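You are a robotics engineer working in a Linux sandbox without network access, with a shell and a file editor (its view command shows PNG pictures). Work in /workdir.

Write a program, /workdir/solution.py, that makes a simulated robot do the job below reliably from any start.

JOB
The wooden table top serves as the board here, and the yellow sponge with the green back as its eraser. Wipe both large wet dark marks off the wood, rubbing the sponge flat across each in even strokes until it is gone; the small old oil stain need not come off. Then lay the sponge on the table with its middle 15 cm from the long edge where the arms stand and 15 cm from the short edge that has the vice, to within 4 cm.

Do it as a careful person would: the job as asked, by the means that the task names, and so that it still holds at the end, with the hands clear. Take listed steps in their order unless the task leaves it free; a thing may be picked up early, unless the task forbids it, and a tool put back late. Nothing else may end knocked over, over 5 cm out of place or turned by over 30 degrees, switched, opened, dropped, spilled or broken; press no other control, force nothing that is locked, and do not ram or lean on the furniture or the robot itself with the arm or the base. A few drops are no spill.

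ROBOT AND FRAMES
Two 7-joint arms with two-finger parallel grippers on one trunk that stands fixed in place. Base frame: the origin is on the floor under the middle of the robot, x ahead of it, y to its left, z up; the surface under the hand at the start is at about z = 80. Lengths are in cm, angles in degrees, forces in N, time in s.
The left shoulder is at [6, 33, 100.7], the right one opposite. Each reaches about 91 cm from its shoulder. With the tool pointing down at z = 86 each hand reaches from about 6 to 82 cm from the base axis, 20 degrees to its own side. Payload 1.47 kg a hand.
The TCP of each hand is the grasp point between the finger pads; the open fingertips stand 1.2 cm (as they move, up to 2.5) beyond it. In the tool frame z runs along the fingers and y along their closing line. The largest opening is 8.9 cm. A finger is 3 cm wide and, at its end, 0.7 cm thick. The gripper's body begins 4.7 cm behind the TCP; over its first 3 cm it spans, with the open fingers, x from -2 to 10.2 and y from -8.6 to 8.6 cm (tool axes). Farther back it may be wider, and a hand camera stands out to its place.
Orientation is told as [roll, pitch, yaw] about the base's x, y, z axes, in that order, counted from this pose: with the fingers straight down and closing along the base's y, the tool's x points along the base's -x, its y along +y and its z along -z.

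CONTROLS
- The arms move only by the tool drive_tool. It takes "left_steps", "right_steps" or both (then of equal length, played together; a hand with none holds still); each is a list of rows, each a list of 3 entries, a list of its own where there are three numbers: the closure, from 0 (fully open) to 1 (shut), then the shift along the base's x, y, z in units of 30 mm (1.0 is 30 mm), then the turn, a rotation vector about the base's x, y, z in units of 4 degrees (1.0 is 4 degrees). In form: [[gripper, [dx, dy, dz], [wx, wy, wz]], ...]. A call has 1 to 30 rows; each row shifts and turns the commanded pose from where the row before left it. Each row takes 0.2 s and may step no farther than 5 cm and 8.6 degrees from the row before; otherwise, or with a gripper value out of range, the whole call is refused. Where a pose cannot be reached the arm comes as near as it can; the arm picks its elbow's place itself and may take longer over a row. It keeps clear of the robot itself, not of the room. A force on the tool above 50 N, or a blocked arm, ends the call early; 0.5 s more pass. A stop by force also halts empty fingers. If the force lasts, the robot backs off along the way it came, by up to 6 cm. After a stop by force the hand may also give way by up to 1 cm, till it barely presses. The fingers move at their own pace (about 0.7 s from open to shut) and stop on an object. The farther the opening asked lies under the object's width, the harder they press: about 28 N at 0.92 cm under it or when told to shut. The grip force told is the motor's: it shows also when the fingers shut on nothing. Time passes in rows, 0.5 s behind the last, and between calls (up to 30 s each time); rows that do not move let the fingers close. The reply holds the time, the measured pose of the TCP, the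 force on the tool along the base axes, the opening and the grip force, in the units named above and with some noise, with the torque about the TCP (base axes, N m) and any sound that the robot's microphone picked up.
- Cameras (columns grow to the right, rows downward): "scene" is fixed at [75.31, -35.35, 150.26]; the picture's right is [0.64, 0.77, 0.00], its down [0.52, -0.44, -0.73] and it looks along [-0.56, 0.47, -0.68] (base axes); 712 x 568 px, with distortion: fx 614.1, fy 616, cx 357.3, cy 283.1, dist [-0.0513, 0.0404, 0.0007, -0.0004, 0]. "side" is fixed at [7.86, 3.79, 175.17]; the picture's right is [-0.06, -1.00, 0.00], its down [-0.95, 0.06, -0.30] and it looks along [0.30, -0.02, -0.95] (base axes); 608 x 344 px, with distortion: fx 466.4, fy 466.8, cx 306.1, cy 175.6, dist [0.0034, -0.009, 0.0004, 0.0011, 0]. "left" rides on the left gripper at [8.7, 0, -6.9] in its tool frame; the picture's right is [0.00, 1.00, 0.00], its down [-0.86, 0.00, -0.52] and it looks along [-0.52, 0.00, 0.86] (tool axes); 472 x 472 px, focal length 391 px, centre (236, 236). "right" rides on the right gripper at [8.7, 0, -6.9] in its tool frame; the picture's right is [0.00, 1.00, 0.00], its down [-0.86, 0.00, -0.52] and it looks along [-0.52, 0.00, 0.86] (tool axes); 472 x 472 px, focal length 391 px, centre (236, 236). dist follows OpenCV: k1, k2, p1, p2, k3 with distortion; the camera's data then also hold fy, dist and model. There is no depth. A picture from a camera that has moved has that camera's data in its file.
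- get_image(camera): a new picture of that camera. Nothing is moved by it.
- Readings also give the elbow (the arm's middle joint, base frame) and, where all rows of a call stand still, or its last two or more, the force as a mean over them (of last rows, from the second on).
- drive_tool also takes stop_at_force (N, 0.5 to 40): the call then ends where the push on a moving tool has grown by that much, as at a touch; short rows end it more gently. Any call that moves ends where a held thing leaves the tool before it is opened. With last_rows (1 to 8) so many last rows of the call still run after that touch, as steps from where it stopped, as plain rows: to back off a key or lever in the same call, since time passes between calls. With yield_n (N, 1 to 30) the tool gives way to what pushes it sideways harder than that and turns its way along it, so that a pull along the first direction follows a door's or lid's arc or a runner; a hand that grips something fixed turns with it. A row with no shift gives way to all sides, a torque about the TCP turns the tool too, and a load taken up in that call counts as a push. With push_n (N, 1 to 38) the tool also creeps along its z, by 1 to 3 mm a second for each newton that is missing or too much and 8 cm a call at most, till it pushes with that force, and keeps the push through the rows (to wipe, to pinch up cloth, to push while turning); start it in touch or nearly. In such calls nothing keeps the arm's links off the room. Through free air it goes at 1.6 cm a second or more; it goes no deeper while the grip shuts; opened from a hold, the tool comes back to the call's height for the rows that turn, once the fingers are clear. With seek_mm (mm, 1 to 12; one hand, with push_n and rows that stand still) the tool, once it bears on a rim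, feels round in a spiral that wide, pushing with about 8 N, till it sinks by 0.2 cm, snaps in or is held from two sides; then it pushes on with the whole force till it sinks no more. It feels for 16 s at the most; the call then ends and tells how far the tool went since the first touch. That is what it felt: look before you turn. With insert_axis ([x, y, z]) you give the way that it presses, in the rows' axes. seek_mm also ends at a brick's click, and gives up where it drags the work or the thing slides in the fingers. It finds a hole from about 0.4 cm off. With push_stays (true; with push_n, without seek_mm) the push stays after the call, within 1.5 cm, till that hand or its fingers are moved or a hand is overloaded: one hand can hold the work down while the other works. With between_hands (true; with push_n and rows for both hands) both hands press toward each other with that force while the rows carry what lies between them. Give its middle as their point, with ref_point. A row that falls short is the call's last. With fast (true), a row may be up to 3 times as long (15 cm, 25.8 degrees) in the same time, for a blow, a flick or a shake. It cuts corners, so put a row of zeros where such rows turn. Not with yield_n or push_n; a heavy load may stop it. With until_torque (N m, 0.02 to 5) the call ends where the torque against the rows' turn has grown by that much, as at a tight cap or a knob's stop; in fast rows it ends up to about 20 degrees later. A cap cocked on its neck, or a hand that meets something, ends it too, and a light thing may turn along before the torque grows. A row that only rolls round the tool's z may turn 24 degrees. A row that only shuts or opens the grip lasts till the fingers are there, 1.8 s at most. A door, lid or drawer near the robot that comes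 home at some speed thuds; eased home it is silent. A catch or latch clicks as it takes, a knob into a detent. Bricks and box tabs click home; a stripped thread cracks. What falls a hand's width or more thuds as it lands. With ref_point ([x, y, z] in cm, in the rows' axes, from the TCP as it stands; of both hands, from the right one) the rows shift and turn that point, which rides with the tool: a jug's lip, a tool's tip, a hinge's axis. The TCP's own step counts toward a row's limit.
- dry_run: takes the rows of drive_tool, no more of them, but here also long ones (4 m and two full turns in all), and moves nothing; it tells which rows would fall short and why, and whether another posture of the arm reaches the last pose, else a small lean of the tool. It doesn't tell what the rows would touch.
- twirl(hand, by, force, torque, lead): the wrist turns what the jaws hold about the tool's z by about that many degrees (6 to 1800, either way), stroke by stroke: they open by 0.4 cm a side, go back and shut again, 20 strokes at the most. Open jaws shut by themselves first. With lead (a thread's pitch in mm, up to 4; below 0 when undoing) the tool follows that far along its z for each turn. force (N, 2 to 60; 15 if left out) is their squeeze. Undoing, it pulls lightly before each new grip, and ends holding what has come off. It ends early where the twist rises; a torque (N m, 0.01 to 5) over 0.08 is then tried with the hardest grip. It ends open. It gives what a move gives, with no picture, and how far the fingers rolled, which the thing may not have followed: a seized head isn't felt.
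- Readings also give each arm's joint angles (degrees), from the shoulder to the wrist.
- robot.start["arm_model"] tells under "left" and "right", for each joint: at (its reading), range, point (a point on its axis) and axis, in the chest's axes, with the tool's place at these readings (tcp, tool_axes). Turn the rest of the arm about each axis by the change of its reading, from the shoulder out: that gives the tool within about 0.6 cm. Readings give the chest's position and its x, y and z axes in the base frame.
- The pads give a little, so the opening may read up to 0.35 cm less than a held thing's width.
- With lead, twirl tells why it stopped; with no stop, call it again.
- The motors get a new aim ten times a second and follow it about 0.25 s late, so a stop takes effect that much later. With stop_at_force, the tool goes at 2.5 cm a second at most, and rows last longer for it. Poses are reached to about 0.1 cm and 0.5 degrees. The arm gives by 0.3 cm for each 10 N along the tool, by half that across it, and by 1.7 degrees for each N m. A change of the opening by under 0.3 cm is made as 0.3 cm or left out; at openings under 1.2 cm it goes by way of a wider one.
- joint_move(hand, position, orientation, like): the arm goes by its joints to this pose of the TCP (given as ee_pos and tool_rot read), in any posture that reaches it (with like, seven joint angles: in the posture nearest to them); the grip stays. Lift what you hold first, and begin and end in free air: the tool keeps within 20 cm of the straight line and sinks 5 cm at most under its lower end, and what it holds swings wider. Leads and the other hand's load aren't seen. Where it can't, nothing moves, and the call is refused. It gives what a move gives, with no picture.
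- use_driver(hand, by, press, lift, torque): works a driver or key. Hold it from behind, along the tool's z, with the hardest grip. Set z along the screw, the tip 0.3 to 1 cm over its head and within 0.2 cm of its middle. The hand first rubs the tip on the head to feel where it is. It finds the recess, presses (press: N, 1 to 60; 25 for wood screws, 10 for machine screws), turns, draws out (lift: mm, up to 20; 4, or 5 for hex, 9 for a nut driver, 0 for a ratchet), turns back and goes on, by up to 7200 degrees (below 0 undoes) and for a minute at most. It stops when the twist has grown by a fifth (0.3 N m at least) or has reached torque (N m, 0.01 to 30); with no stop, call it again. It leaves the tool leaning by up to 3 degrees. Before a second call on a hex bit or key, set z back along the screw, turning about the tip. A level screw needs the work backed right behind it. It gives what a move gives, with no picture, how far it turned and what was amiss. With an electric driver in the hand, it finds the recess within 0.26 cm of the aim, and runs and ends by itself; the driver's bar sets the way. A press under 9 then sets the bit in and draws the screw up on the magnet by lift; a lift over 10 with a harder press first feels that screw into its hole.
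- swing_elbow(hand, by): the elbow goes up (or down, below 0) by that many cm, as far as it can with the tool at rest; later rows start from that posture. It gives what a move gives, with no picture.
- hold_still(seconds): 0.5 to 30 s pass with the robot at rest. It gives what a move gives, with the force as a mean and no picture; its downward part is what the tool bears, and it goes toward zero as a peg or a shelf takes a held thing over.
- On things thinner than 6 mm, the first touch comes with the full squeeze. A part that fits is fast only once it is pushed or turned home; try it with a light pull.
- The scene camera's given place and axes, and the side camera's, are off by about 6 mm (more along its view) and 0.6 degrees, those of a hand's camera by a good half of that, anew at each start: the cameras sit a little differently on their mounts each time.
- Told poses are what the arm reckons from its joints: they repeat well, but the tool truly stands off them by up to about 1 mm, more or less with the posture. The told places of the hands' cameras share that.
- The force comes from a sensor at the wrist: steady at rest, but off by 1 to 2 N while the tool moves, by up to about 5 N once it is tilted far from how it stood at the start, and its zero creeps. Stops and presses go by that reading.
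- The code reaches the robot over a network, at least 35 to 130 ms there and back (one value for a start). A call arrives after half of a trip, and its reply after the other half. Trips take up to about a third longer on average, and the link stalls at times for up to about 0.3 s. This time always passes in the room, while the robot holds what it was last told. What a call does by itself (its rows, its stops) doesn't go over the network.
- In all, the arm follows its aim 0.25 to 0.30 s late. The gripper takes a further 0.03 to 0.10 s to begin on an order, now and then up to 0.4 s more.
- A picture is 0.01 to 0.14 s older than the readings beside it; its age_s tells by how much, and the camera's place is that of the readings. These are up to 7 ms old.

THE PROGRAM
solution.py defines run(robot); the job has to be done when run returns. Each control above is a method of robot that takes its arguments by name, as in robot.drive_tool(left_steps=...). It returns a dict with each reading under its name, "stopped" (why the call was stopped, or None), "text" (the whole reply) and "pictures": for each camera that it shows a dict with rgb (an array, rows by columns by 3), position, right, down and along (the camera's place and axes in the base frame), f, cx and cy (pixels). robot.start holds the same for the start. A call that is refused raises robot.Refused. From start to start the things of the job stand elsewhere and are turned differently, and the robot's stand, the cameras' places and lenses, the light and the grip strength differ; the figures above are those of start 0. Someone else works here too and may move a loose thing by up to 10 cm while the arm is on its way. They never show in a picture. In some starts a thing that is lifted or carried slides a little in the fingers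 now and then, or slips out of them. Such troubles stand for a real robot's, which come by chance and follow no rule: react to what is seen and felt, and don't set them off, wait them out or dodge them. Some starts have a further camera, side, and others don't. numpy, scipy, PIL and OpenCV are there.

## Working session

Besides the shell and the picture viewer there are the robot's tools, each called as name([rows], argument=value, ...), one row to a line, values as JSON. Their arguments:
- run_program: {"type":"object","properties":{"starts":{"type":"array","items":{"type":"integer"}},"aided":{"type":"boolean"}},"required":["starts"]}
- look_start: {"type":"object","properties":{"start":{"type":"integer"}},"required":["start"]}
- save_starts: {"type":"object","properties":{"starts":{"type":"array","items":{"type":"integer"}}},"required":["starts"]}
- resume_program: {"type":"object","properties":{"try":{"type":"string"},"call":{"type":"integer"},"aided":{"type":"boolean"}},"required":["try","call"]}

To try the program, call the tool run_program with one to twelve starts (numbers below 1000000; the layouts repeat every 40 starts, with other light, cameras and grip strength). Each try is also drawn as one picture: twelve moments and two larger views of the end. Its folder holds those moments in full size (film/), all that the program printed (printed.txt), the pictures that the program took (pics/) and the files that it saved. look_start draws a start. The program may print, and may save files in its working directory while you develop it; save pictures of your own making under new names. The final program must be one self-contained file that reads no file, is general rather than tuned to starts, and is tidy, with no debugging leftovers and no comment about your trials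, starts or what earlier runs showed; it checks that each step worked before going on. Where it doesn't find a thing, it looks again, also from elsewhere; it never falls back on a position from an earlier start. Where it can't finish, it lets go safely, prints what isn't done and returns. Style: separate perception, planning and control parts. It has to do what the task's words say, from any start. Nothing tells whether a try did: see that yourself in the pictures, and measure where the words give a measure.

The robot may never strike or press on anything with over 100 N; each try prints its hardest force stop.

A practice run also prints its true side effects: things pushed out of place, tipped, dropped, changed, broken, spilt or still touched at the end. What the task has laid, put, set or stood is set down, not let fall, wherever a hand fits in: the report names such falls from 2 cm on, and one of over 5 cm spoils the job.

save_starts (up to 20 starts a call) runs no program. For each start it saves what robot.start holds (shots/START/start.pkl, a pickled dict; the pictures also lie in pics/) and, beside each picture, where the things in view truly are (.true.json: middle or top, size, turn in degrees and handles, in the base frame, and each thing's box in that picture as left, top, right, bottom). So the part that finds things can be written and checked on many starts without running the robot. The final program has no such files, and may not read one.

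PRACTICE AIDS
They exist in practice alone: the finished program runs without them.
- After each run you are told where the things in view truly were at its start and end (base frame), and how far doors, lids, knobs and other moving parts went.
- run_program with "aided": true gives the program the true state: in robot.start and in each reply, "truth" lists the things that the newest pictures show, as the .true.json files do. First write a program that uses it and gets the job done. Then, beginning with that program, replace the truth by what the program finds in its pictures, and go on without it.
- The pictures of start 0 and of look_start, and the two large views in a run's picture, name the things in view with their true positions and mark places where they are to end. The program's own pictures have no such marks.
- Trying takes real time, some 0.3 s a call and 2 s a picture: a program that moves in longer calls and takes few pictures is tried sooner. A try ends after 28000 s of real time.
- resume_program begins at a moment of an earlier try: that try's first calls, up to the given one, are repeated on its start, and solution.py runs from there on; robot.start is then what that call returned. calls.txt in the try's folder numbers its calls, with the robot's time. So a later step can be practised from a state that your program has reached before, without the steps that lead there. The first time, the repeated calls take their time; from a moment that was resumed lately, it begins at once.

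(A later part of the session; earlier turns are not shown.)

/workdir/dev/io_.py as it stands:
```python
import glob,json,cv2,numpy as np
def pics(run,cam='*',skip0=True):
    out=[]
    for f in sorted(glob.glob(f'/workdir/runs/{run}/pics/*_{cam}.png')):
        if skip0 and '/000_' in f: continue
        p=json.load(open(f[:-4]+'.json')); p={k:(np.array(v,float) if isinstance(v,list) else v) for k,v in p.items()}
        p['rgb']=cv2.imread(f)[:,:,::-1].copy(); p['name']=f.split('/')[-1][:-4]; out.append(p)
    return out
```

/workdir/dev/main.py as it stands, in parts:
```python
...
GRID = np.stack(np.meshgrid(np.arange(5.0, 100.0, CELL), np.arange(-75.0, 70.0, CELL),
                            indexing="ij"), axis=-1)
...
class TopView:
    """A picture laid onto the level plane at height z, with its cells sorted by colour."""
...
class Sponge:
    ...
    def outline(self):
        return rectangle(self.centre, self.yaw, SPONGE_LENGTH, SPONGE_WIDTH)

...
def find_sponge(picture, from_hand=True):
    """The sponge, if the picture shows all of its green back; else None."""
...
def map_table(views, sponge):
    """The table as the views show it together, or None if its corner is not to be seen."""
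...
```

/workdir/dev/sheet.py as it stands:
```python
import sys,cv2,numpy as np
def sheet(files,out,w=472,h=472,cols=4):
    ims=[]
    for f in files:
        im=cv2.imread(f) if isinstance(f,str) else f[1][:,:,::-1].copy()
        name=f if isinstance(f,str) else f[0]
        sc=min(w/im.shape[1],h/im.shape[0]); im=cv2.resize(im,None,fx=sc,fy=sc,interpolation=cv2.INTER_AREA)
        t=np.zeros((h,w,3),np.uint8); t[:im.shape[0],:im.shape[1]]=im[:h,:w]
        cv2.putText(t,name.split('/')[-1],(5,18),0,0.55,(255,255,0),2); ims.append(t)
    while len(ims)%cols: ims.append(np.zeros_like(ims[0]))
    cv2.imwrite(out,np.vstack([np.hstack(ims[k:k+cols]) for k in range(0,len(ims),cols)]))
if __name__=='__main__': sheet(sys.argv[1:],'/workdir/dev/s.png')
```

run_program(starts=[15,16,17,18,19,40,1041,20042,300043,4044,85,126])

```text
start 15: the program ran to its end; ended at 316 s after 115 calls; force stops 0; side effects: none; picture: runs/011_start15/film.png
truly, at the start (base frame, cm): sponge middle [55.5, 14.6, 81.6]; wooden table top top [72.5, -40.0, 80.0], turned -90.0 degrees; twenty-two millimetre spanner middle [58.8, -28.9, 80.4], turned -88.0 degrees; vice jaw middle [67.0, 37.0, 87.0], slid to -0.0 (shut 0.0, open 8.0); blue padlock shackle middle [68.2, -2.1, 80.9], slid to 0.01 (shut 0.0, open 0.9); blue padlock middle [71.2, -0.8, 80.9], turned -65.0 degrees; vice screw bar middle [67.0, 44.5, 84.6], turned to -0.0 degrees (shut 0.0, open 200.0); blue padlock key middle [73.1, 0.0, 80.9], turned -65.0 degrees; small padlock shackle middle [74.6, -38.2, 84.4], slid to 0.01 (shut 0.0, open 0.8)
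truly, at the end (base frame, cm): sponge middle [43.7, 22.2, 81.6]; wooden table top top [72.5, -40.0, 80.0], turned -90.0 degrees
truly, parts that move: vice jaw slides from 0 (shut) to 80 (open) mm: -0 at the start, -0 to -0 on the way, -0 at the end; blue padlock shackle slides from 0 (shut) to 9 (open) mm: 0.1 at the start, 0.1 to 0.1 on the way, 0.1 at the end; vice screw bar turns from 0 (shut) to 200 (open) degrees: -0 at the start, -0 to -0 on the way, -0 at the end; small padlock shackle slides from 0 (shut) to 8 (open) mm: 0.1 at the start, 0.1 to 0.1 on the way, 0.1 at the end; hasp turns from 0 (shut) to 175 (open) degrees: 0 at the start, 0 to 0 on the way, 0 at the end; green padlock shackle slides from 0 (shut) to 8 (open) mm: 0.1 at the start, 0.1 to 0.1 on the way, 0.1 at the end
Done: both marks are wiped off and the sponge lies on its place.

start 16: the program ran to its end; ended at 328 s after 129 calls; force stops 0; side effects: none; picture: runs/011_start16/film.png
truly, at the start (base frame, cm): sponge middle [70.1, 4.7, 81.6]; wooden table top top [67.5, -45.0, 80.0], turned -90.0 degrees; vice jaw middle [62.0, 32.0, 87.0], slid to -0.0 (shut 0.0, open 8.0); blue padlock shackle middle [63.2, -7.1, 80.9], slid to 0.01 (shut 0.0, open 0.9); twenty-two millimetre spanner middle [53.8, -33.9, 80.4], turned -88.0 degrees; blue padlock middle [66.2, -5.8, 80.9], turned -65.0 degrees; vice screw bar middle [62.0, 39.5, 84.6], turned to -0.0 degrees (shut 0.0, open 200.0); blue padlock key middle [68.1, -5.0, 80.9], turned -65.0 degrees; small padlock shackle middle [69.6, -43.2, 84.4], slid to 0.01 (shut 0.0, open 0.8); small padlock middle [69.6, -43.2, 81.6], turned 145.0 degrees; big padlock key middle [81.0, -13.1, 80.1], turned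 20.0 degrees; seventeen millimetre spanner middle [77.1, -34.3, 80.3], turned -109.0 degrees
truly, at the end (base frame, cm): sponge middle [39.5, 18.4, 81.6]; wooden table top top [67.5, -45.0, 80.0], turned -90.0 degrees; twenty-four millimetre spanner middle [54.6, -61.5, 80.5], turned 91.0 degrees
truly, parts that move: vice jaw slides from 0 (shut) to 80 (open) mm: -0 at the start, -0 to -0 on the way, -0 at the end; blue padlock shackle slides from 0 (shut) to 9 (open) mm: 0.1 at the start, 0.1 to 0.1 on the way, 0.1 at the end; vice screw bar turns from 0 (shut) to 200 (open) degrees: -0 at the start, -0 to -0 on the way, -0 at the end; small padlock shackle slides from 0 (shut) to 8 (open) mm: 0.1 at the start, 0.1 to 0.1 on the way, 0.1 at the end; hasp turns from 0 (shut) to 175 (open) degrees: 0 at the start, 0 to 0 on the way, 0 at the end; green padlock shackle slides from 0 (shut) to 8 (open) mm: 0.1 at the start, 0.1 to 0.1 on the way, 0.1 at the end; wooden box lid turns from 0 (shut) to 105 (open) degrees: -0 at the start, -0 to -0 on the way, -0 at the end; blue padlock cylinder turns from 0 (shut) to 75 (open) degrees: -0 at the start, -0 to -0 on the way, -0 at the end
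Done: both marks are wiped off and the sponge lies on its place.

start 17: the program ran to its end; ended at 332 s after 125 calls; force stops 0; side effects: none; picture: runs/011_start17/film.png
truly, at the start (base frame, cm): sponge middle [57.2, -2.2, 81.6]; wooden table top top [67.5, -40.0, 80.0], turned -90.0 degrees; twenty-two millimetre spanner middle [53.8, -28.9, 80.4], turned -88.0 degrees; blue padlock shackle middle [63.2, -2.1, 80.9], slid to 0.01 (shut 0.0, open 0.9); vice jaw middle [62.0, 37.0, 87.0], slid to -0.0 (shut 0.0, open 8.0); blue padlock middle [66.2, -0.8, 80.9], turned -65.0 degrees; blue padlock key middle [68.1, 0.0, 80.9], turned -65.0 degrees; seventeen millimetre spanner middle [77.1, -29.3, 80.3], turned -109.0 degrees; big padlock key middle [81.0, -8.1, 80.1], turned 20.0 degrees
truly, at the end (base frame, cm): sponge middle [39.4, 23.1, 81.6]; wooden table top top [67.5, -40.0, 80.0], turned -90.0 degrees; twenty-four millimetre spanner middle [54.6, -56.5, 80.5], turned 91.0 degrees
truly, parts that move: blue padlock shackle slides from 0 (shut) to 9 (open) mm: 0.1 at the start, 0.1 to 0.1 on the way, 0.1 at the end; vice jaw slides from 0 (shut) to 80 (open) mm: -0 at the start, -0 to -0 on the way, -0 at the end; vice screw bar turns from 0 (shut) to 200 (open) degrees: -0 at the start, -0 to -0 on the way, -0 at the end; small padlock shackle slides from 0 (shut) to 8 (open) mm: 0.1 at the start, 0.1 to 0.1 on the way, 0.1 at the end; big padlock shackle slides from 0 (shut) to 11 (open) mm: 0.1 at the start, 0.1 to 0.1 on the way, 0.1 at the end
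Done: both marks are wiped off and the sponge lies on its place.

start 18: the program ran to its end; ended at 316 s after 115 calls; force stops 0; side effects: none; picture: runs/011_start18/film.png
truly, at the start (base frame, cm): sponge middle [52.7, 13.2, 81.6]; wooden table top top [67.5, -40.0, 80.0], turned -90.0 degrees; vice jaw middle [62.0, 37.0, 87.0], slid to -0.0 (shut 0.0, open 8.0); twenty-two millimetre spanner middle [53.8, -28.9, 80.4], turned -88.0 degrees; blue padlock shackle middle [63.2, -2.1, 80.9], slid to 0.01 (shut 0.0, open 0.9); vice screw bar middle [62.0, 44.5, 84.6], turned to -0.0 degrees (shut 0.0, open 200.0); blue padlock middle [66.2, -0.8, 80.9], turned -65.0 degrees; blue padlock key middle [68.1, 0.0, 80.9], turned -65.0 degrees
truly, at the end (base frame, cm): sponge middle [39.8, 23.0, 81.6]; wooden table top top [67.5, -40.0, 80.0], turned -90.0 degrees; twenty-four millimetre spanner middle [54.6, -56.5, 80.5], turned 91.0 degrees; vice screw bar middle [62.0, 44.5, 84.6], turned to -0.0 degrees (shut 0.0, open 200.0)
truly, parts that move: vice jaw slides from 0 (shut) to 80 (open) mm: -0 at the start, -0 to -0 on the way, -0 at the end; blue padlock shackle slides from 0 (shut) to 9 (open) mm: 0.1 at the start, 0.1 to 0.1 on the way, 0.1 at the end; vice screw bar turns from 0 (shut) to 200 (open) degrees: -0 at the start, -0 to -0 on the way, -0 at the end; small padlock shackle slides from 0 (shut) to 8 (open) mm: 0.1 at the start, 0.1 to 0.1 on the way, 0.1 at the end
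Done: both marks are wiped off and the sponge lies on its place.

start 19: the program ran to its end; ended at 313 s after 111 calls; force stops 0; side effects: none; picture: runs/011_start19/film.png
truly, at the start (base frame, cm): sponge middle [58.5, 10.6, 81.6]; wooden table top top [62.5, -40.0, 80.0], turned -90.0 degrees; twenty-two millimetre spanner middle [48.8, -28.9, 80.4], turned -88.0 degrees; vice jaw middle [57.0, 37.0, 87.0], slid to -0.0 (shut 0.0, open 8.0); blue padlock shackle middle [58.2, -2.1, 80.9], slid to 0.01 (shut 0.0, open 0.9); blue padlock middle [61.2, -0.8, 80.9], turned -65.0 degrees; vice screw bar middle [57.0, 44.5, 84.6], turned to -0.0 degrees (shut 0.0, open 200.0); blue padlock key middle [63.1, 0.0, 80.9], turned -65.0 degrees; small padlock shackle middle [64.6, -38.2, 84.4], slid to 0.01 (shut 0.0, open 0.8); small padlock middle [64.6, -38.2, 81.6], turned 145.0 degrees; seventeen millimetre spanner middle [72.1, -29.3, 80.3], turned -109.0 degrees; big padlock key middle [76.0, -8.1, 80.1], turned 20.0 degrees; small padlock key middle [78.9, -13.2, 80.1], turned -20.0 degrees
truly, at the end (base frame, cm): sponge middle [34.9, 23.2, 81.6]; wooden table top top [62.5, -40.0, 80.0], turned -90.0 degrees; twenty-four millimetre spanner middle [49.6, -56.5, 80.5], turned 91.0 degrees; large lock nut middle [52.0, -75.5, 81.3], turned -90.0 degrees; vice jaw middle [57.0, 37.0, 87.0], slid to -0.0 (shut 0.0, open 8.0)
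truly, parts that move: vice jaw slides from 0 (shut) to 80 (open) mm: -0 at the start, -0 to -0 on the way, -0 at the end; blue padlock shackle slides from 0 (shut) to 9 (open) mm: 0.1 at the start, 0.1 to 0.1 on the way, 0.1 at the end; vice screw bar turns from 0 (shut) to 200 (open) degrees: -0 at the start, -0 to -0 on the way, -0 at the end; small padlock shackle slides from 0 (shut) to 8 (open) mm: 0.1 at the start, 0.1 to 0.1 on the way, 0.1 at the end; hasp turns from 0 (shut) to 175 (open) degrees: 0 at the start, 0 to 0 on the way, 0 at the end; green padlock shackle slides from 0 (shut) to 8 (open) mm: 0.1 at the start, 0.1 to 0.1 on the way, 0.1 at the end; wooden box lid turns from 0 (shut) to 105 (open) degrees: -0 at the start, -0 to -0 on the way, -0 at the end; blue padlock cylinder turns from 0 (shut) to 75 (open) degrees: -0 at the start, -0 to -0 on the way, -0 at the end
Done: both marks are wiped off and the sponge lies on its place.

start 40: the program ran to its end; ended at 267 s after 112 calls; force stops 0; side effects: none; picture: runs/011_start40/film.png
truly, at the start (base frame, cm): sponge middle [43.9, 23.8, 81.6]; wooden table top top [67.5, -35.0, 80.0], turned -90.0 degrees; blue padlock shackle middle [63.2, 2.9, 80.9], slid to 0.01 (shut 0.0, open 0.9); blue padlock middle [66.2, 4.2, 80.9], turned -65.0 degrees; blue padlock key middle [68.1, 5.0, 80.9], turned -65.0 degrees; twenty-two millimetre spanner middle [53.8, -23.9, 80.4], turned -88.0 degrees; vice jaw middle [62.0, 42.0, 87.0], slid to -0.0 (shut 0.0, open 8.0); vice screw bar middle [62.0, 49.5, 84.6], turned to -0.0 degrees (shut 0.0, open 200.0); big padlock key middle [81.0, -3.1, 80.1], turned 20.0 degrees; small padlock shackle middle [69.6, -33.2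, 84.4], slid to 0.01 (shut 0.0, open 0.8); small padlock middle [69.6, -33.2, 81.6], turned 145.0 degrees; small padlock key middle [83.9, -8.2, 80.1], turned -20.0 degrees; seventeen millimetre spanner middle [77.1, -24.3, 80.3], turned -109.0 degrees
truly, at the end (base frame, cm): sponge middle [38.5, 28.7, 81.6]; wooden table top top [67.5, -35.0, 80.0], turned -90.0 degrees; twenty-four millimetre spanner middle [54.6, -51.5, 80.5], turned 91.0 degrees; large lock nut middle [57.0, -70.5, 81.3], turned -90.0 degrees; vice screw bar middle [62.0, 49.5, 84.6], turned to -0.0 degrees (shut 0.0, open 200.0); vice jaw middle [62.0, 42.0, 87.0], slid to -0.0 (shut 0.0, open 8.0)
truly, parts that move: blue padlock shackle slides from 0 (shut) to 9 (open) mm: 0.1 at the start, 0.1 to 0.1 on the way, 0.1 at the end; vice jaw slides from 0 (shut) to 80 (open) mm: -0 at the start, -0 to -0 on the way, -0 at the end; vice screw bar turns from 0 (shut) to 200 (open) degrees: -0 at the start, -0 to -0 on the way, -0 at the end; small padlock shackle slides from 0 (shut) to 8 (open) mm: 0.1 at the start, 0.1 to 0.1 on the way, 0.1 at the end; hasp turns from 0 (shut) to 175 (open) degrees: 0 at the start, 0 to 0 on the way, 0 at the end; green padlock shackle slides from 0 (shut) to 8 (open) mm: 0.1 at the start, 0.1 to 0.1 on the way, 0.1 at the end; wooden box lid turns from 0 (shut) to 105 (open) degrees: -0 at the start, -0 to -0 on the way, -0 at the end; big padlock shackle slides from 0 (shut) to 11 (open) mm: 0.1 at the start, 0.1 to 0.1 on the way, 0.1 at the end
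Done: both marks are wiped off and the sponge lies on its place.

start 1041: the program ran to its end; ended at 304 s after 111 calls; force stops 0; side effects: none; picture: runs/011_start1041/film.png
truly, at the start (base frame, cm): sponge middle [66.6, -16.7, 81.6]; wooden table top top [67.5, -45.0, 80.0], turned -90.0 degrees; twenty-two millimetre spanner middle [53.8, -33.9, 80.4], turned -88.0 degrees; blue padlock shackle middle [63.2, -7.1, 80.9], slid to 0.01 (shut 0.0, open 0.9); vice jaw middle [62.0, 32.0, 87.0], slid to -0.0 (shut 0.0, open 8.0); blue padlock middle [66.2, -5.8, 80.9], turned -65.0 degrees; blue padlock key middle [68.1, -5.0, 80.9], turned -65.0 degrees; small padlock shackle middle [69.6, -43.2, 84.4], slid to 0.01 (shut 0.0, open 0.8); vice screw bar middle [62.0, 39.5, 84.6], turned to -0.0 degrees (shut 0.0, open 200.0); small padlock middle [69.6, -43.2, 81.6], turned 145.0 degrees
truly, at the end (base frame, cm): sponge middle [38.6, 18.1, 81.6]; wooden table top top [67.5, -45.0, 80.0], turned -90.0 degrees; twenty-four millimetre spanner middle [54.6, -61.5, 80.5], turned 91.0 degrees
truly, parts that move: blue padlock shackle slides from 0 (shut) to 9 (open) mm: 0.1 at the start, 0.1 to 0.1 on the way, 0.1 at the end; vice jaw slides from 0 (shut) to 80 (open) mm: -0 at the start, -0 to -0 on the way, -0 at the end; small padlock shackle slides from 0 (shut) to 8 (open) mm: 0.1 at the start, 0.1 to 0.1 on the way, 0.1 at the end; vice screw bar turns from 0 (shut) to 200 (open) degrees: -0 at the start, -0 to -0 on the way, -0 at the end; big padlock shackle slides from 0 (shut) to 11 (open) mm: 0.1 at the start, 0.1 to 0.1 on the way, 0.1 at the end
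Done: both marks are wiped off and the sponge lies on its place.

start 20042: the program ran to its end; ended at 275 s after 112 calls; force stops 0; side effects: none; picture: runs/011_start20042/film.png
truly, at the start (base frame, cm): sponge middle [54.1, 16.6, 81.6]; wooden table top top [62.5, -35.0, 80.0], turned -90.0 degrees; twenty-two millimetre spanner middle [48.8, -23.9, 80.4], turned -88.0 degrees; blue padlock shackle middle [58.2, 2.9, 80.9], slid to 0.01 (shut 0.0, open 0.9); blue padlock middle [61.2, 4.2, 80.9], turned -65.0 degrees; blue padlock key middle [63.1, 5.0, 80.9], turned -65.0 degrees; vice jaw middle [57.0, 42.0, 87.0], slid to -0.0 (shut 0.0, open 8.0); small padlock shackle middle [64.6, -33.2, 84.4], slid to 0.01 (shut 0.0, open 0.8); small padlock middle [64.6, -33.2, 81.6], turned 145.0 degrees; seventeen millimetre spanner middle [72.1, -24.3, 80.3], turned -109.0 degrees; vice screw bar middle [57.0, 49.5, 84.6], turned to -0.0 degrees (shut 0.0, open 200.0); big padlock key middle [76.0, -3.1, 80.1], turned 20.0 degrees; small padlock key middle [78.9, -8.2, 80.1], turned -20.0 degrees
truly, at the end (base frame, cm): sponge middle [33.5, 27.7, 81.6]; wooden table top top [62.5, -35.0, 80.0], turned -90.0 degrees; twenty-four millimetre spanner middle [49.6, -51.5, 80.5], turned 91.0 degrees; large lock nut middle [52.0, -70.5, 81.3], turned -90.0 degrees; vice jaw middle [57.0, 42.0, 87.0], slid to -0.0 (shut 0.0, open 8.0); small lock nut middle [52.0, -79.0, 81.2], turned -90.0 degrees
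truly, parts that move: blue padlock shackle slides from 0 (shut) to 9 (open) mm: 0.1 at the start, 0.1 to 0.1 on the way, 0.1 at the end; vice jaw slides from 0 (shut) to 80 (open) mm: -0 at the start, -0 to -0 on the way, -0 at the end; small padlock shackle slides from 0 (shut) to 8 (open) mm: 0.1 at the start, 0.1 to 0.1 on the way, 0.1 at the end; vice screw bar turns from 0 (shut) to 200 (open) degrees: -0 at the start, -0 to -0 on the way, -0 at the end; hasp turns from 0 (shut) to 175 (open) degrees: 0 at the start, 0 to 0 on the way, 0 at the end; green padlock shackle slides from 0 (shut) to 8 (open) mm: 0.1 at the start, 0.1 to 0.1 on the way, 0.1 at the end; big padlock shackle slides from 0 (shut) to 11 (open) mm: 0.1 at the start, 0.1 to 0.1 on the way, 0.1 at the end
Done: both marks are wiped off and the sponge lies on its place.

start 300043: the program ran to its end; ended at 322 s after 112 calls; force stops 0; side effects: none; picture: runs/011_start300043/film.png
truly, at the start (base frame, cm): sponge middle [47.7, -6.4, 81.6]; vice jaw middle [62.0, 37.0, 87.0], slid to -0.0 (shut 0.0, open 8.0); blue padlock shackle middle [63.2, -2.1, 80.9], slid to 0.01 (shut 0.0, open 0.9); twenty-two millimetre spanner middle [53.8, -28.9, 80.4], turned -88.0 degrees; blue padlock middle [66.2, -0.8, 80.9], turned -65.0 degrees; blue padlock key middle [68.1, 0.0, 80.9], turned -65.0 degrees; vice screw bar middle [62.0, 44.5, 84.6], turned to -0.0 degrees (shut 0.0, open 200.0)
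truly, at the end (base frame, cm): sponge middle [39.3, 23.0, 81.6]; twenty-four millimetre spanner middle [54.6, -56.5, 80.5], turned 91.0 degrees; vice screw bar middle [62.0, 44.5, 84.6], turned to -0.0 degrees (shut 0.0, open 200.0)
truly, parts that move: vice jaw slides from 0 (shut) to 80 (open) mm: -0 at the start, -0 to -0 on the way, -0 at the end; blue padlock shackle slides from 0 (shut) to 9 (open) mm: 0.1 at the start, 0.1 to 0.1 on the way, 0.1 at the end; vice screw bar turns from 0 (shut) to 200 (open) degrees: -0 at the start, -0 to -0 on the way, -0 at the end
Done: both marks are wiped off and the sponge lies on its place.

start 4044: the program ran to its end; ended at 326 s after 128 calls; force stops 0; side effects: none; picture: runs/011_start4044/film.png
truly, at the start (base frame, cm): sponge middle [65.8, 7.3, 81.6]; wooden table top top [67.5, -45.0, 80.0], turned -90.0 degrees; vice jaw middle [62.0, 32.0, 87.0], slid to -0.0 (shut 0.0, open 8.0); blue padlock shackle middle [63.2, -7.1, 80.9], slid to 0.01 (shut 0.0, open 0.9); twenty-two millimetre spanner middle [53.8, -33.9, 80.4], turned -88.0 degrees; vice screw bar middle [62.0, 39.5, 84.6], turned to -0.0 degrees (shut 0.0, open 200.0); blue padlock middle [66.2, -5.8, 80.9], turned -65.0 degrees; blue padlock key middle [68.1, -5.0, 80.9], turned -65.0 degrees; small padlock shackle middle [69.6, -43.2, 84.4], slid to 0.01 (shut 0.0, open 0.8); small padlock middle [69.6, -43.2, 81.6], turned 145.0 degrees
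truly, at the end (base frame, cm): sponge middle [39.6, 18.3, 81.6]; wooden table top top [67.5, -45.0, 80.0], turned -90.0 degrees
truly, parts that move: vice jaw slides from 0 (shut) to 80 (open) mm: -0 at the start, -0 to -0 on the way, -0 at the end; blue padlock shackle slides from 0 (shut) to 9 (open) mm: 0.1 at the start, 0.1 to 0.1 on the way, 0.1 at the end; vice screw bar turns from 0 (shut) to 200 (open) degrees: -0 at the start, -0 to -0 on the way, -0 at the end; small padlock shackle slides from 0 (shut) to 8 (open) mm: 0.1 at the start, 0.1 to 0.1 on the way, 0.1 at the end; hasp turns from 0 (shut) to 175 (open) degrees: 0 at the start, 0 to 0 on the way, 0 at the end; green padlock shackle slides from 0 (shut) to 8 (open) mm: 0.1 at the start, 0.1 to 0.1 on the way, 0.1 at the end; wooden box lid turns from 0 (shut) to 105 (open) degrees: -0 at the start, -0 to -0 on the way, -0 at the end
Done: both marks are wiped off and the sponge lies on its place.

start 85: the program ran to its end; ended at 333 s after 130 calls; force stops 0; side effects: none; picture: runs/011_start85/film.png
truly, at the start (base frame, cm): sponge middle [70.5, 17.6, 81.6]; wooden table top top [72.5, -40.0, 80.0], turned -90.0 degrees; twenty-two millimetre spanner middle [58.8, -28.9, 80.4], turned -88.0 degrees; blue padlock shackle middle [68.2, -2.1, 80.9], slid to 0.01 (shut 0.0, open 0.9); blue padlock middle [71.2, -0.8, 80.9], turned -65.0 degrees; blue padlock key middle [73.1, 0.0, 80.9], turned -65.0 degrees; vice jaw middle [67.0, 37.0, 87.0], slid to -0.0 (shut 0.0, open 8.0); small padlock shackle middle [74.6, -38.2, 84.4], slid to 0.01 (shut 0.0, open 0.8); small padlock middle [74.6, -38.2, 81.6], turned 145.0 degrees; vice screw bar middle [67.0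, 44.5, 84.6], turned to -0.0 degrees (shut 0.0, open 200.0); big padlock key middle [86.0, -8.1, 80.1], turned 20.0 degrees; seventeen millimetre spanner middle [82.1, -29.3, 80.3], turned -109.0 degrees
truly, at the end (base frame, cm): sponge middle [44.2, 23.2, 81.6]; wooden table top top [72.5, -40.0, 80.0], turned -90.0 degrees; twenty-four millimetre spanner middle [59.6, -56.5, 80.5], turned 91.0 degrees
truly, parts that move: blue padlock shackle slides from 0 (shut) to 9 (open) mm: 0.1 at the start, 0.1 to 0.1 on the way, 0.1 at the end; vice jaw slides from 0 (shut) to 80 (open) mm: -0 at the start, -0 to -0 on the way, -0 at the end; small padlock shackle slides from 0 (shut) to 8 (open) mm: 0.1 at the start, 0.1 to 0.1 on the way, 0.1 at the end; vice screw bar turns from 0 (shut) to 200 (open) degrees: -0 at the start, -0 to -0 on the way, -0 at the end; hasp turns from 0 (shut) to 175 (open) degrees: 0 at the start, 0 to 0 on the way, 0 at the end; green padlock shackle slides from 0 (shut) to 8 (open) mm: 0.1 at the start, 0.1 to 0.1 on the way, 0.1 at the end; wooden box lid turns from 0 (shut) to 105 (open) degrees: -0 at the start, -0 to -0 on the way, -0 at the end; big padlock shackle slides from 0 (shut) to 11 (open) mm: 0.1 at the start, 0.1 to 0.1 on the way, 0.1 at the end
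Done: both marks are wiped off and the sponge lies on its place.

start 126: the program ran to its end; ended at 309 s after 111 calls; force stops 0; side effects: none; picture: runs/011_start126/film.png
truly, at the start (base frame, cm): sponge middle [60.9, 8.6, 81.6]; wooden table top top [62.5, -45.0, 80.0], turned -90.0 degrees; twenty-two millimetre spanner middle [48.8, -33.9, 80.4], turned -88.0 degrees; blue padlock shackle middle [58.2, -7.1, 80.9], slid to 0.01 (shut 0.0, open 0.9); blue padlock middle [61.2, -5.8, 80.9], turned -65.0 degrees; vice jaw middle [57.0, 32.0, 87.0], slid to -0.0 (shut 0.0, open 8.0); blue padlock key middle [63.1, -5.0, 80.9], turned -65.0 degrees; vice screw bar middle [57.0, 39.5, 84.6], turned to -0.0 degrees (shut 0.0, open 200.0); seventeen millimetre spanner middle [72.1, -34.3, 80.3], turned -109.0 degrees; big padlock key middle [76.0, -13.1, 80.1], turned 20.0 degrees; small padlock key middle [78.9, -18.2, 80.1], turned -20.0 degrees
truly, at the end (base frame, cm): sponge middle [33.9, 18.3, 81.6]; twenty-four millimetre spanner middle [49.6, -61.5, 80.5], turned 91.0 degrees; twenty-two millimetre spanner middle [48.8, -33.9, 80.4], turned -88.0 degrees; vice screw bar middle [57.0, 39.5, 84.6], turned to -0.0 degrees (shut 0.0, open 200.0); large lock nut middle [52.0, -80.5, 81.3], turned -90.0 degrees
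truly, parts that move: blue padlock shackle slides from 0 (shut) to 9 (open) mm: 0.1 at the start, 0.1 to 0.1 on the way, 0.1 at the end; vice jaw slides from 0 (shut) to 80 (open) mm: -0 at the start, -0 to -0 on the way, -0 at the end; vice screw bar turns from 0 (shut) to 200 (open) degrees: -0 at the start, -0 to -0 on the way, -0 at the end; hasp turns from 0 (shut) to 175 (open) degrees: 0 at the start, 0 to 0 on the way, 0 at the end; green padlock shackle slides from 0 (shut) to 8 (open) mm: 0.1 at the start, 0.1 to 0.1 on the way, 0.1 at the end; wooden box lid turns from 0 (shut) to 105 (open) degrees: -0 at the start, -0 to -0 on the way, -0 at the end; blue padlock cylinder turns from 0 (shut) to 75 (open) degrees: -0 at the start, -0 to -0 on the way, -0 at the end; big padlock shackle slides from 0 (shut) to 11 (open) mm: 0.1 at the start, 0.1 to 0.1 on the way, 0.1 at the end
Done: both marks are wiped off and the sponge lies on its place.
```

```bash
cd /workdir; grep -H JUDGE runs/011_*/log.txt | cut -c10-150; grep -H -E "search_sponge|BadGrip|drag_clear|still_in_place False|! " runs/011_*/log.txt | cut -c10-80; cat dev/fin.py; python3 dev/fin.py 011
```

```text
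start1041/log.txt: 104.9 JUDGE [41.  1.] round 1 gone False area 106.7->106.7 fade 0.7310 sure 1.238 around -0.063
start1041/log.txt: 157.5 JUDGE [41.  1.] round 2 gone True area 106.7->106.7 fade 0.0071 sure 0.044 around -0.077
start1041/log.txt: 223.2 JUDGE [ 39. -25.] round 1 gone False area 104.9->104.9 fade 0.3263 sure 1.130 around -0.068
start1041/log.txt: 276.3 JUDGE [ 39. -25.] round 2 gone True area 104.9->104.9 fade -0.0008 sure 0.030 around -0.059
start126/log.txt: 111.4 JUDGE [35.  0.] round 1 gone False area 106.2->106.2 fade 0.7826 sure 1.257 around -0.047
start126/log.txt: 163.2 JUDGE [35.  0.] round 2 gone True area 106.2->106.2 fade 0.0042 sure 0.020 around -0.035
start126/log.txt: 229.5 JUDGE [ 33. -25.] round 1 gone False area 106.6->106.6 fade 0.2482 sure 1.060 around -0.077
start126/log.txt: 283.2 JUDGE [ 33. -25.] round 2 gone True area 106.6->106.6 fade -0.0024 sure 0.019 around -0.075
start15/log.txt: 111.6 JUDGE [46.  5.] round 1 gone False area 121.1->121.1 fade 0.6563 sure 1.167 around -0.024
start15/log.txt: 166.9 JUDGE [46.  5.] round 2 gone True area 121.1->121.1 fade 0.0040 sure 0.027 around -0.033
start15/log.txt: 234.1 JUDGE [ 44. -20.] round 1 gone False area 112.2->112.2 fade 0.2523 sure 1.092 around -0.037
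start15/log.txt: 287.9 JUDGE [ 44. -20.] round 2 gone True area 112.2->112.2 fade -0.0035 sure 0.030 around -0.056
start16/log.txt:  98.4 JUDGE [40.  0.] round 1 gone False area 111.1->111.1 fade 0.6042 sure 1.251 around -0.065
start16/log.txt: 146.3 JUDGE [40.  0.] round 2 gone True area 111.1->111.1 fade 0.0030 sure 0.029 around -0.051
start16/log.txt: 244.8 JUDGE [ 38. -25.] round 1 gone False area 105.3->105.3 fade 0.3126 sure 1.100 around -0.056
start16/log.txt: 301.1 JUDGE [ 38. -25.] round 2 gone True area 105.3->105.3 fade 0.0007 sure 0.020 around -0.062
start17/log.txt: 129.0 JUDGE [41.  5.] round 1 gone False area 110.8->110.8 fade 0.7371 sure 1.267 around -0.050
start17/log.txt: 184.3 JUDGE [41.  5.] round 2 gone True area 110.8->110.8 fade 0.0043 sure 0.024 around -0.047
start17/log.txt: 251.2 JUDGE [ 39. -20.] round 1 gone False area 108.9->108.9 fade 0.2371 sure 1.022 around -0.067
start17/log.txt: 305.4 JUDGE [ 39. -20.] round 2 gone True area 108.9->108.9 fade -0.0039 sure 0.018 around -0.058
start18/log.txt: 111.0 JUDGE [41.  5.] round 1 gone False area 116.5->116.5 fade 0.7178 sure 1.157 around -0.035
start18/log.txt: 165.7 JUDGE [41.  5.] round 2 gone True area 116.5->116.5 fade 0.0030 sure 0.026 around -0.025
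start18/log.txt: 233.5 JUDGE [ 38. -20.] round 1 gone False area 114.2->114.2 fade 0.2281 sure 1.017 around -0.050
start18/log.txt: 288.9 JUDGE [ 38. -20.] round 2 gone True area 114.2->114.2 fade -0.0043 sure 0.022 around -0.079
start19/log.txt: 116.8 JUDGE [ 33. -20.] round 1 gone False area 110.8->110.8 fade 0.2740 sure 1.049 around -0.047
start19/log.txt: 170.8 JUDGE [ 33. -20.] round 2 gone True area 110.8->110.8 fade -0.0069 sure 0.013 around -0.050
start19/log.txt: 236.8 JUDGE [36.  5.] round 1 gone False area 117.3->117.3 fade 0.7372 sure 1.166 around -0.045
start19/log.txt: 290.3 JUDGE [36.  5.] round 2 gone True area 117.3->117.3 fade 0.0022 sure 0.016 around -0.042
start20042/log.txt:  98.5 JUDGE [ 32. -15.] round 1 gone False area 106.7->106.7 fade 0.7463 sure 1.219 around -0.043
start20042/log.txt: 147.4 JUDGE [ 32. -15.] round 2 gone True area 106.7->106.7 fade 0.0036 sure 0.020 around -0.045
start20042/log.txt: 210.7 JUDGE [35. 10.] round 1 gone False area 121.0->121.0 fade 0.5925 sure 1.132 around -0.036
start20042/log.txt: 262.1 JUDGE [35. 10.] round 2 gone True area 121.0->121.0 fade 0.0001 sure 0.039 around -0.030
start300043/log.txt: 112.5 JUDGE [41.  5.] round 1 gone False area 119.4->119.4 fade 0.7222 sure 1.176 around -0.081
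start300043/log.txt: 167.7 JUDGE [41.  5.] round 2 gone True area 119.4->119.4 fade 0.0039 sure 0.049 around -0.055
start300043/log.txt: 238.0 JUDGE [ 38. -20.] round 1 gone False area 119.4->119.4 fade 0.2291 sure 0.989 around -0.071
start300043/log.txt: 294.2 JUDGE [ 38. -20.] round 2 gone True area 119.4->119.4 fade -0.0018 sure 0.021 around -0.050
start40/log.txt:  99.1 JUDGE [41. 12.] round 1 gone False area 131.9->131.9 fade 0.6010 sure 1.123 around -0.046
start40/log.txt: 149.8 JUDGE [41. 12.] round 2 gone True area 131.9->131.9 fade -0.0017 sure 0.030 around -0.041
start40/log.txt: 207.8 JUDGE [ 38. -15.] round 1 gone False area 109.2->109.2 fade 0.7228 sure 1.180 around -0.040
start40/log.txt: 254.4 JUDGE [ 38. -15.] round 2 gone True area 109.2->109.2 fade 0.0022 sure 0.025 around -0.037
start4044/log.txt:  98.2 JUDGE [40.  0.] round 1 gone False area 114.7->114.7 fade 0.6256 sure 1.265 around -0.061
start4044/log.txt: 145.6 JUDGE [40.  0.] round 2 gone True area 114.7->114.7 fade -0.0062 sure 0.047 around -0.042
start4044/log.txt: 243.1 JUDGE [ 37. -25.] round 1 gone False area 117.5->117.5 fade 0.3051 sure 1.124 around -0.084
start4044/log.txt: 298.5 JUDGE [ 37. -25.] round 2 gone True area 117.5->117.5 fade -0.0013 sure 0.013 around -0.110
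start85/log.txt: 104.8 JUDGE [45.  5.] round 1 gone False area 112.2->112.2 fade 0.6794 sure 1.209 around -0.091
start85/log.txt: 152.9 JUDGE [45.  5.] round 2 gone True area 112.2->112.2 fade 0.0091 sure 0.059 around -0.075
start85/log.txt: 250.9 JUDGE [ 43. -19.] round 1 gone False area 114.1->114.1 fade 0.2638 sure 1.083 around -0.041
start85/log.txt: 304.1 JUDGE [ 43. -19.] round 2 gone True area 114.1->114.1 fade -0.0015 sure 0.014 around -0.048
start1041/log.txt: 290.6 > search_sponge
start126/log.txt: 297.6 > search_sponge
start15/log.txt: 302.3 > search_sponge
start16/log.txt: 317.2 > search_sponge
start17/log.txt:  26.0 > search_sponge
start17/log.txt:  34.8 > drag_clear
start17/log.txt:  34.8 > search_sponge
start17/log.txt: 320.1 > search_sponge
start18/log.txt: 303.3 > search_sponge
start19/log.txt: 302.2 > search_sponge
start20042/log.txt: 269.6 > search_sponge
start300043/log.txt: 309.0 > search_sponge
start40/log.txt: 262.2 > search_sponge
start4044/log.txt: 313.6 > search_sponge
start85/log.txt: 320.6 > search_sponge
# before/after top views of each mark from the inspection pictures
import sys,glob,numpy as np,cv2,main as M
from io_ import pics
from sheet import sheet
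out=[]
for d in sorted(glob.glob('/workdir/runs/'+sys.argv[1]+'_*')):
    run=d.split('/')[-1]
    P=[p for p in pics(run) if 'dist' not in p]
    sp=None
    for p in P[:5]: sp=M.find_sponge(p) or sp
    tb=M.map_table([M.TopView(p) for p in P[:5]],sp)
    for m in sorted(tb.marks,key=lambda m:-M.GRID[m].mean(0)[1]):
        c=M.GRID[m].mean(0)
        L=[p for p in P[5:] if p['position'][2]>115 and min(M.distance(M.look_pose(h,c).point(M.CAMERA_IN_TOOL),p['position']) for h in M.HANDS)<1.5]
        if not L: print('none',run); continue
        i,j=M.cell_of(c)
        ims=[np.clip(M.TopView(p).rgb,0,255).astype('u1')[max(0,i-70):i+70,j-85:j+85][::-1,::-1] for p in (L[0],L[-1])]
        out.append((run[9:]+' n%d'%len(L),np.vstack(ims)))
sheet(out,'s.png',w=230,h=380,cols=8)
```

View /workdir/s.png

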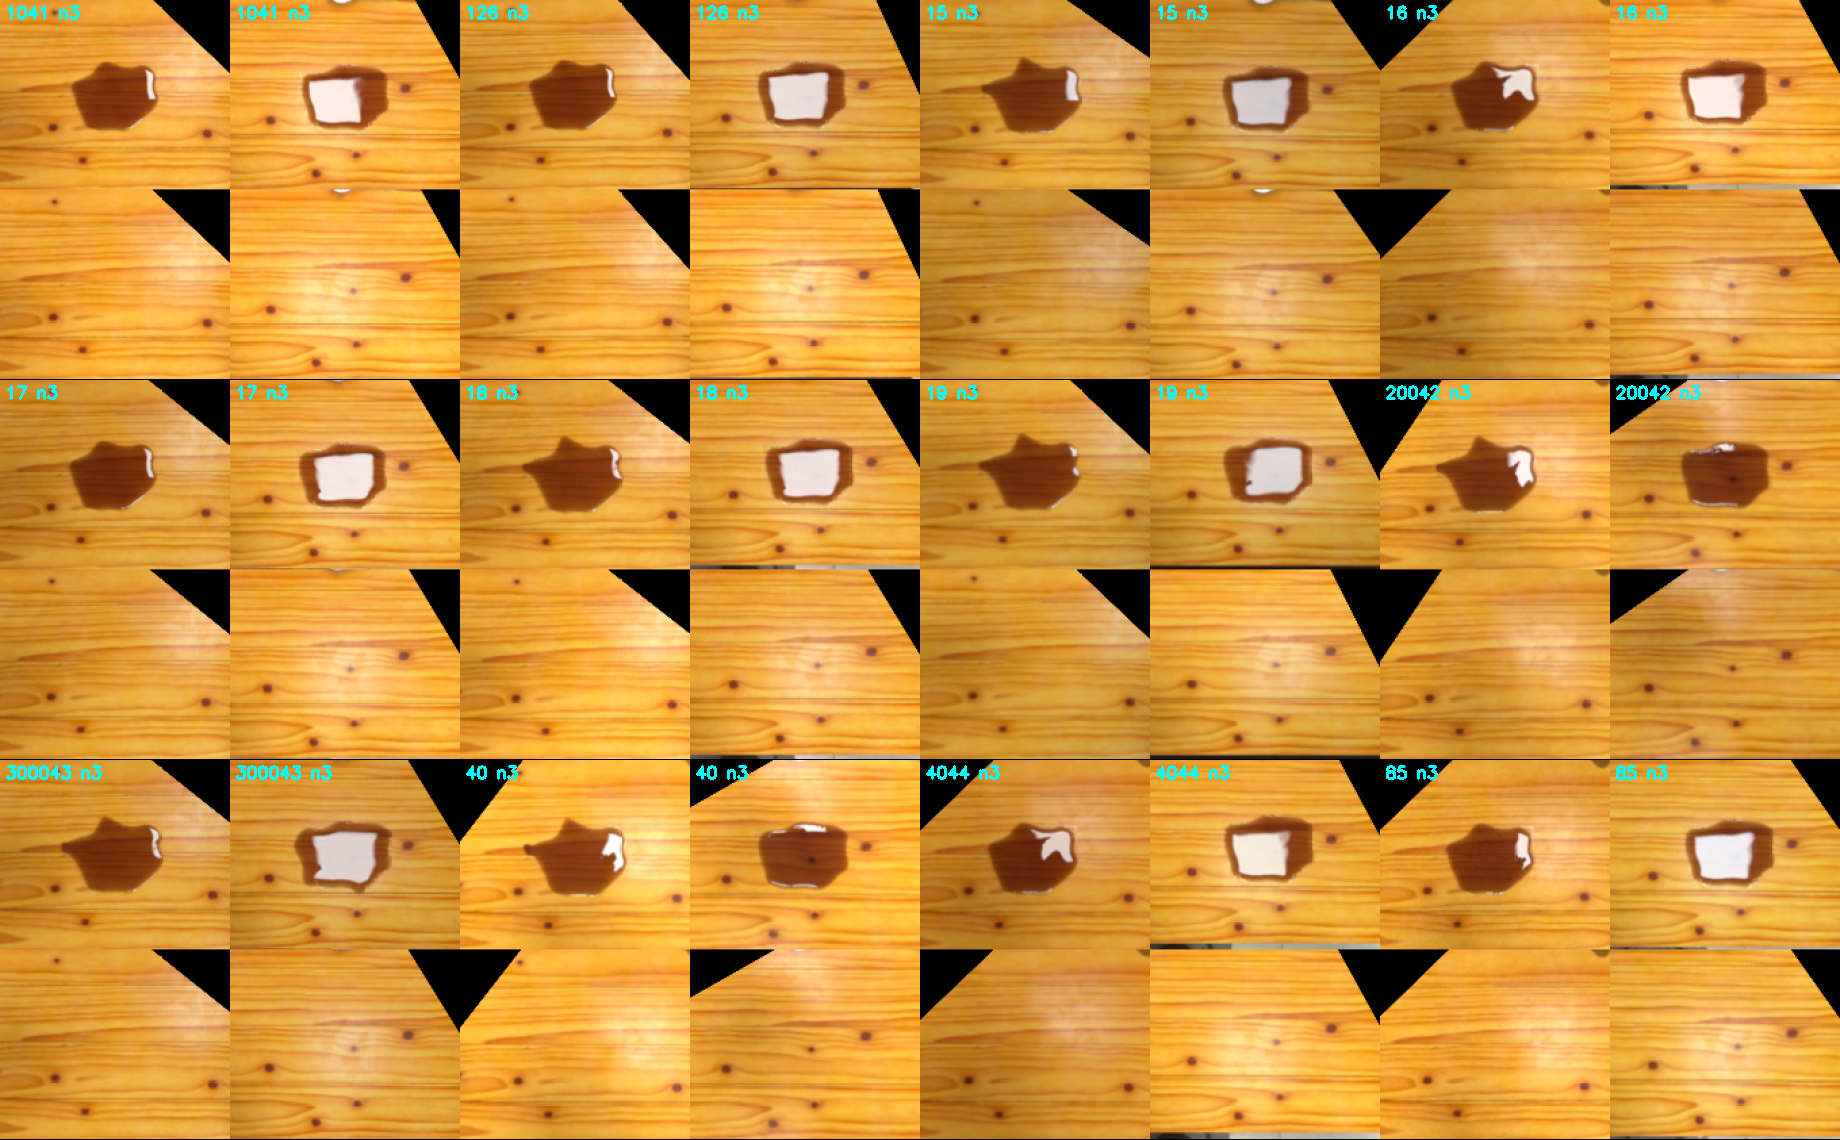

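```bash
cd /workdir; sed -n 14,60p runs/011_start17/log.txt | cut -c1-130; python3 - <<'EOF'
import sys; sys.path.insert(0,'dev')
import numpy as np, cv2, main as M
from io_ import pics
from PIL import Image
P=[p for p in pics('011_start17') if 'dist' not in p]
V=[M.TopView(p) for p in P[:5]]
tb=M.map_table(V,None)
sp=M.find_sponge(P[5]) or M.find_sponge(P[6])
im=np.zeros(M.GRID.shape[:2]+(3,),'u1'); im[tb.free]=(200,160,80); im[tb.clutter]=(255,0,0); im[tb.room==0]=(120,0,120)
im[sp.outline()]=im[sp.outline()]//2+np.array([0,127,0],'u1')
W=Image.new('RGB',(1600,900))
for i,p in enumerate(P[:7]): W.paste(Image.fromarray(p['rgb']).resize((400,400)),((i%4)*400,(i//4)*400))
W.paste(Image.fromarray(im[::-1,::-1][:, 130:560]).resize((400,440)),(1200,400))
W.save('s.png')
EOF
```

```text
  26.0 > search_sponge
  29.9     l 10  P(26.0,57.9,108.0 y-129 l0) F [0.2, -0.1, 0.1] w 8.88 0.1 j7 16.8 
  29.9 = find_sponge S(57.4,-3.4 y64)
  34.8     r 15  P(50.5,-7.6,110.2 y-150 l24) F [-0.2, 0.1, -0.4] w 8.88 0.1 j7 5.7 
  34.8 = find_sponge S(57.7,-2.6 y64)
  34.8 = plan_next (M(41,5) right)
  34.8 > drag_clear
  34.8 > search_sponge
  36.8     r 1  P(50.4,-6.7,109.9 y-149 l25) F [-0.1, 0.2, -0.1] w 8.88 0.1 j7 5.1 
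  36.8 = find_sponge S(57.7,-2.6 y64)
  36.8 = plan_drag [1.6 8.9]
  40.5     r 6  P(57.8,-2.6,98.0 y-116 l0) F [0.1, -0.3, 0.0] w 2.0 0.1 j7 -39.5 
  42.2     r 4  P(57.6,-2.7,91.0 y-116 l0) F [0.0, -0.2, -0.1] w 2.0 0.1 j7 -41.5 
  44.6     r 9 s P(57.7,-2.6,86.6 y-116 l0) F [0.0, 0.0, 0.1] w 2.0 0.1 j7 -41.8 
  46.2     r 5 s P(57.8,-2.5,85.5 y-116 l0) F [-0.3, -0.4, 3.1] w 2.0 0.1 j7 -41.9 stopped in row 5 (right hand): the force on the
  50.5     r 18  P(59.4,6.1,85.5 y-116 l0) F [-1.0, -2.0, 3.3] w 2.0 0.1 j7 -34.4 
  52.0     r 4  P(59.4,6.2,97.8 y-116 l0) F [0.0, 0.3, -0.8] w 2.0 0.1 j7 -32.5 
  52.0 = plan_next (M(41,5) right)
  52.0 > pick_up right
  52.0 = find_sponge S(59.4,6.4 y64)
  53.8     r 1  P(59.5,6.5,95.0 y-116 l0) F [0.1, 0.0, -0.1] w 7.99 0.1 j7 -33.0 
  55.0     r 3  P(59.5,6.4,91.0 y-115 l0) F [0.0, -0.3, 0.0] w 7.99 0.0 j7 -34.7 
  55.0 = still_in_place True
  59.0     r 16 s P(59.5,6.3,83.2 y-116 l0) F [0.0, -0.1, 0.1] w 7.99 0.0 j7 -34.8 
  60.3     r 1  P(59.5,6.5,83.7 y-116 l0) F [-0.9, -0.2, 4.2] w 4.2 8.9 j7 -34.8 
  60.3 = green_box [123 201 265]
  61.5     r 2  P(59.4,6.3,86.7 y-116 l0) F [-0.1, 0.0, -0.2] w 4.16 6.9 j7 -34.3 
  61.5 = plan_next (M(41,5) right)
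  61.5 > wipe M(41,5)
  61.5 > inspect M(41,5)
  63.4     r 6  P(51.0,13.0,86.9 y-116 l0) F [-0.1, -0.2, 0.2] w 4.16 7.0 j7 -25.5 
  68.0     r 20  P(36.3,-22.9,86.9 y180 l0) F [0.2, 0.1, -0.1] w 4.16 6.8 j7 32.0 
  71.7     l 14  P(40.5,4.9,111.7 y141 l10) F [0.4, 0.0, -0.1] w 8.88 0.0 j7 -2.2 
  75.3     l 14  P(25.9,58.2,108.1 y-129 l0) F [0.4, -0.1, 0.1] w 8.88 0.1 j7 16.4 
  75.3 > rub ([37.3 16.5] [37.3 -6.3] [37.3 16.5])
  80.0     r 20  P(37.4,16.4,86.9 y180 l0) F [0.1, 0.0, -0.3] w 4.16 7.0 j7 51.8 
  80.0 = green_box [134 189 245]
  82.2     r 7 s P(37.5,16.5,84.0 y180 l0) F [0.0, -0.2, 2.5] w 4.2 7.2 j7 51.3 
  84.5     r 8 p P(37.5,16.6,83.5 y180 l0) F [-0.6, -0.4, 6.5] w 4.24 9.2 j7 51.5 
  89.1     r 20 p P(37.5,-5.9,83.2 y-180 l1) F [0.3, 5.5, 7.9] w 4.24 9.8 j7 39.7 
  93.8     r 20 p P(37.7,16.2,83.0 y180 l1) F [0.3, -5.5, 8.0] w 4.24 9.6 j7 53.2 
  95.0     r 3 p P(40.5,16.7,83.1 y-180 l0) F [-5.2, -1.2, 8.1] w 4.24 8.8 j7 50.2 
  99.7     r 20 p P(41.0,-5.8,83.2 y-180 l1) F [0.0, 5.7, 8.6] w 4.24 9.8 j7 35.3 
 104.3     r 20 p P(41.1,16.2,83.1 y180 l1) F [0.1, -5.4, 7.8] w 4.24 9.3 j7 51.7 
 105.6     r 3 p P(44.0,16.7,83.1 y-180 l0) F [-5.1, -0.9, 8.3] w 4.24 9.8 j7 49.0 
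 110.2     r 20 p P(44.4,-5.9,83.1 y-180 l1) F [-0.2, 5.6, 8.0] w 4.24 9.9 j7 32.3 
 114.9     r 20 p P(44.6,16.2,83.1 y180 l1) F [-0.1, -4.9, 7.4] w 4.24 9.3 j7 50.2 
```

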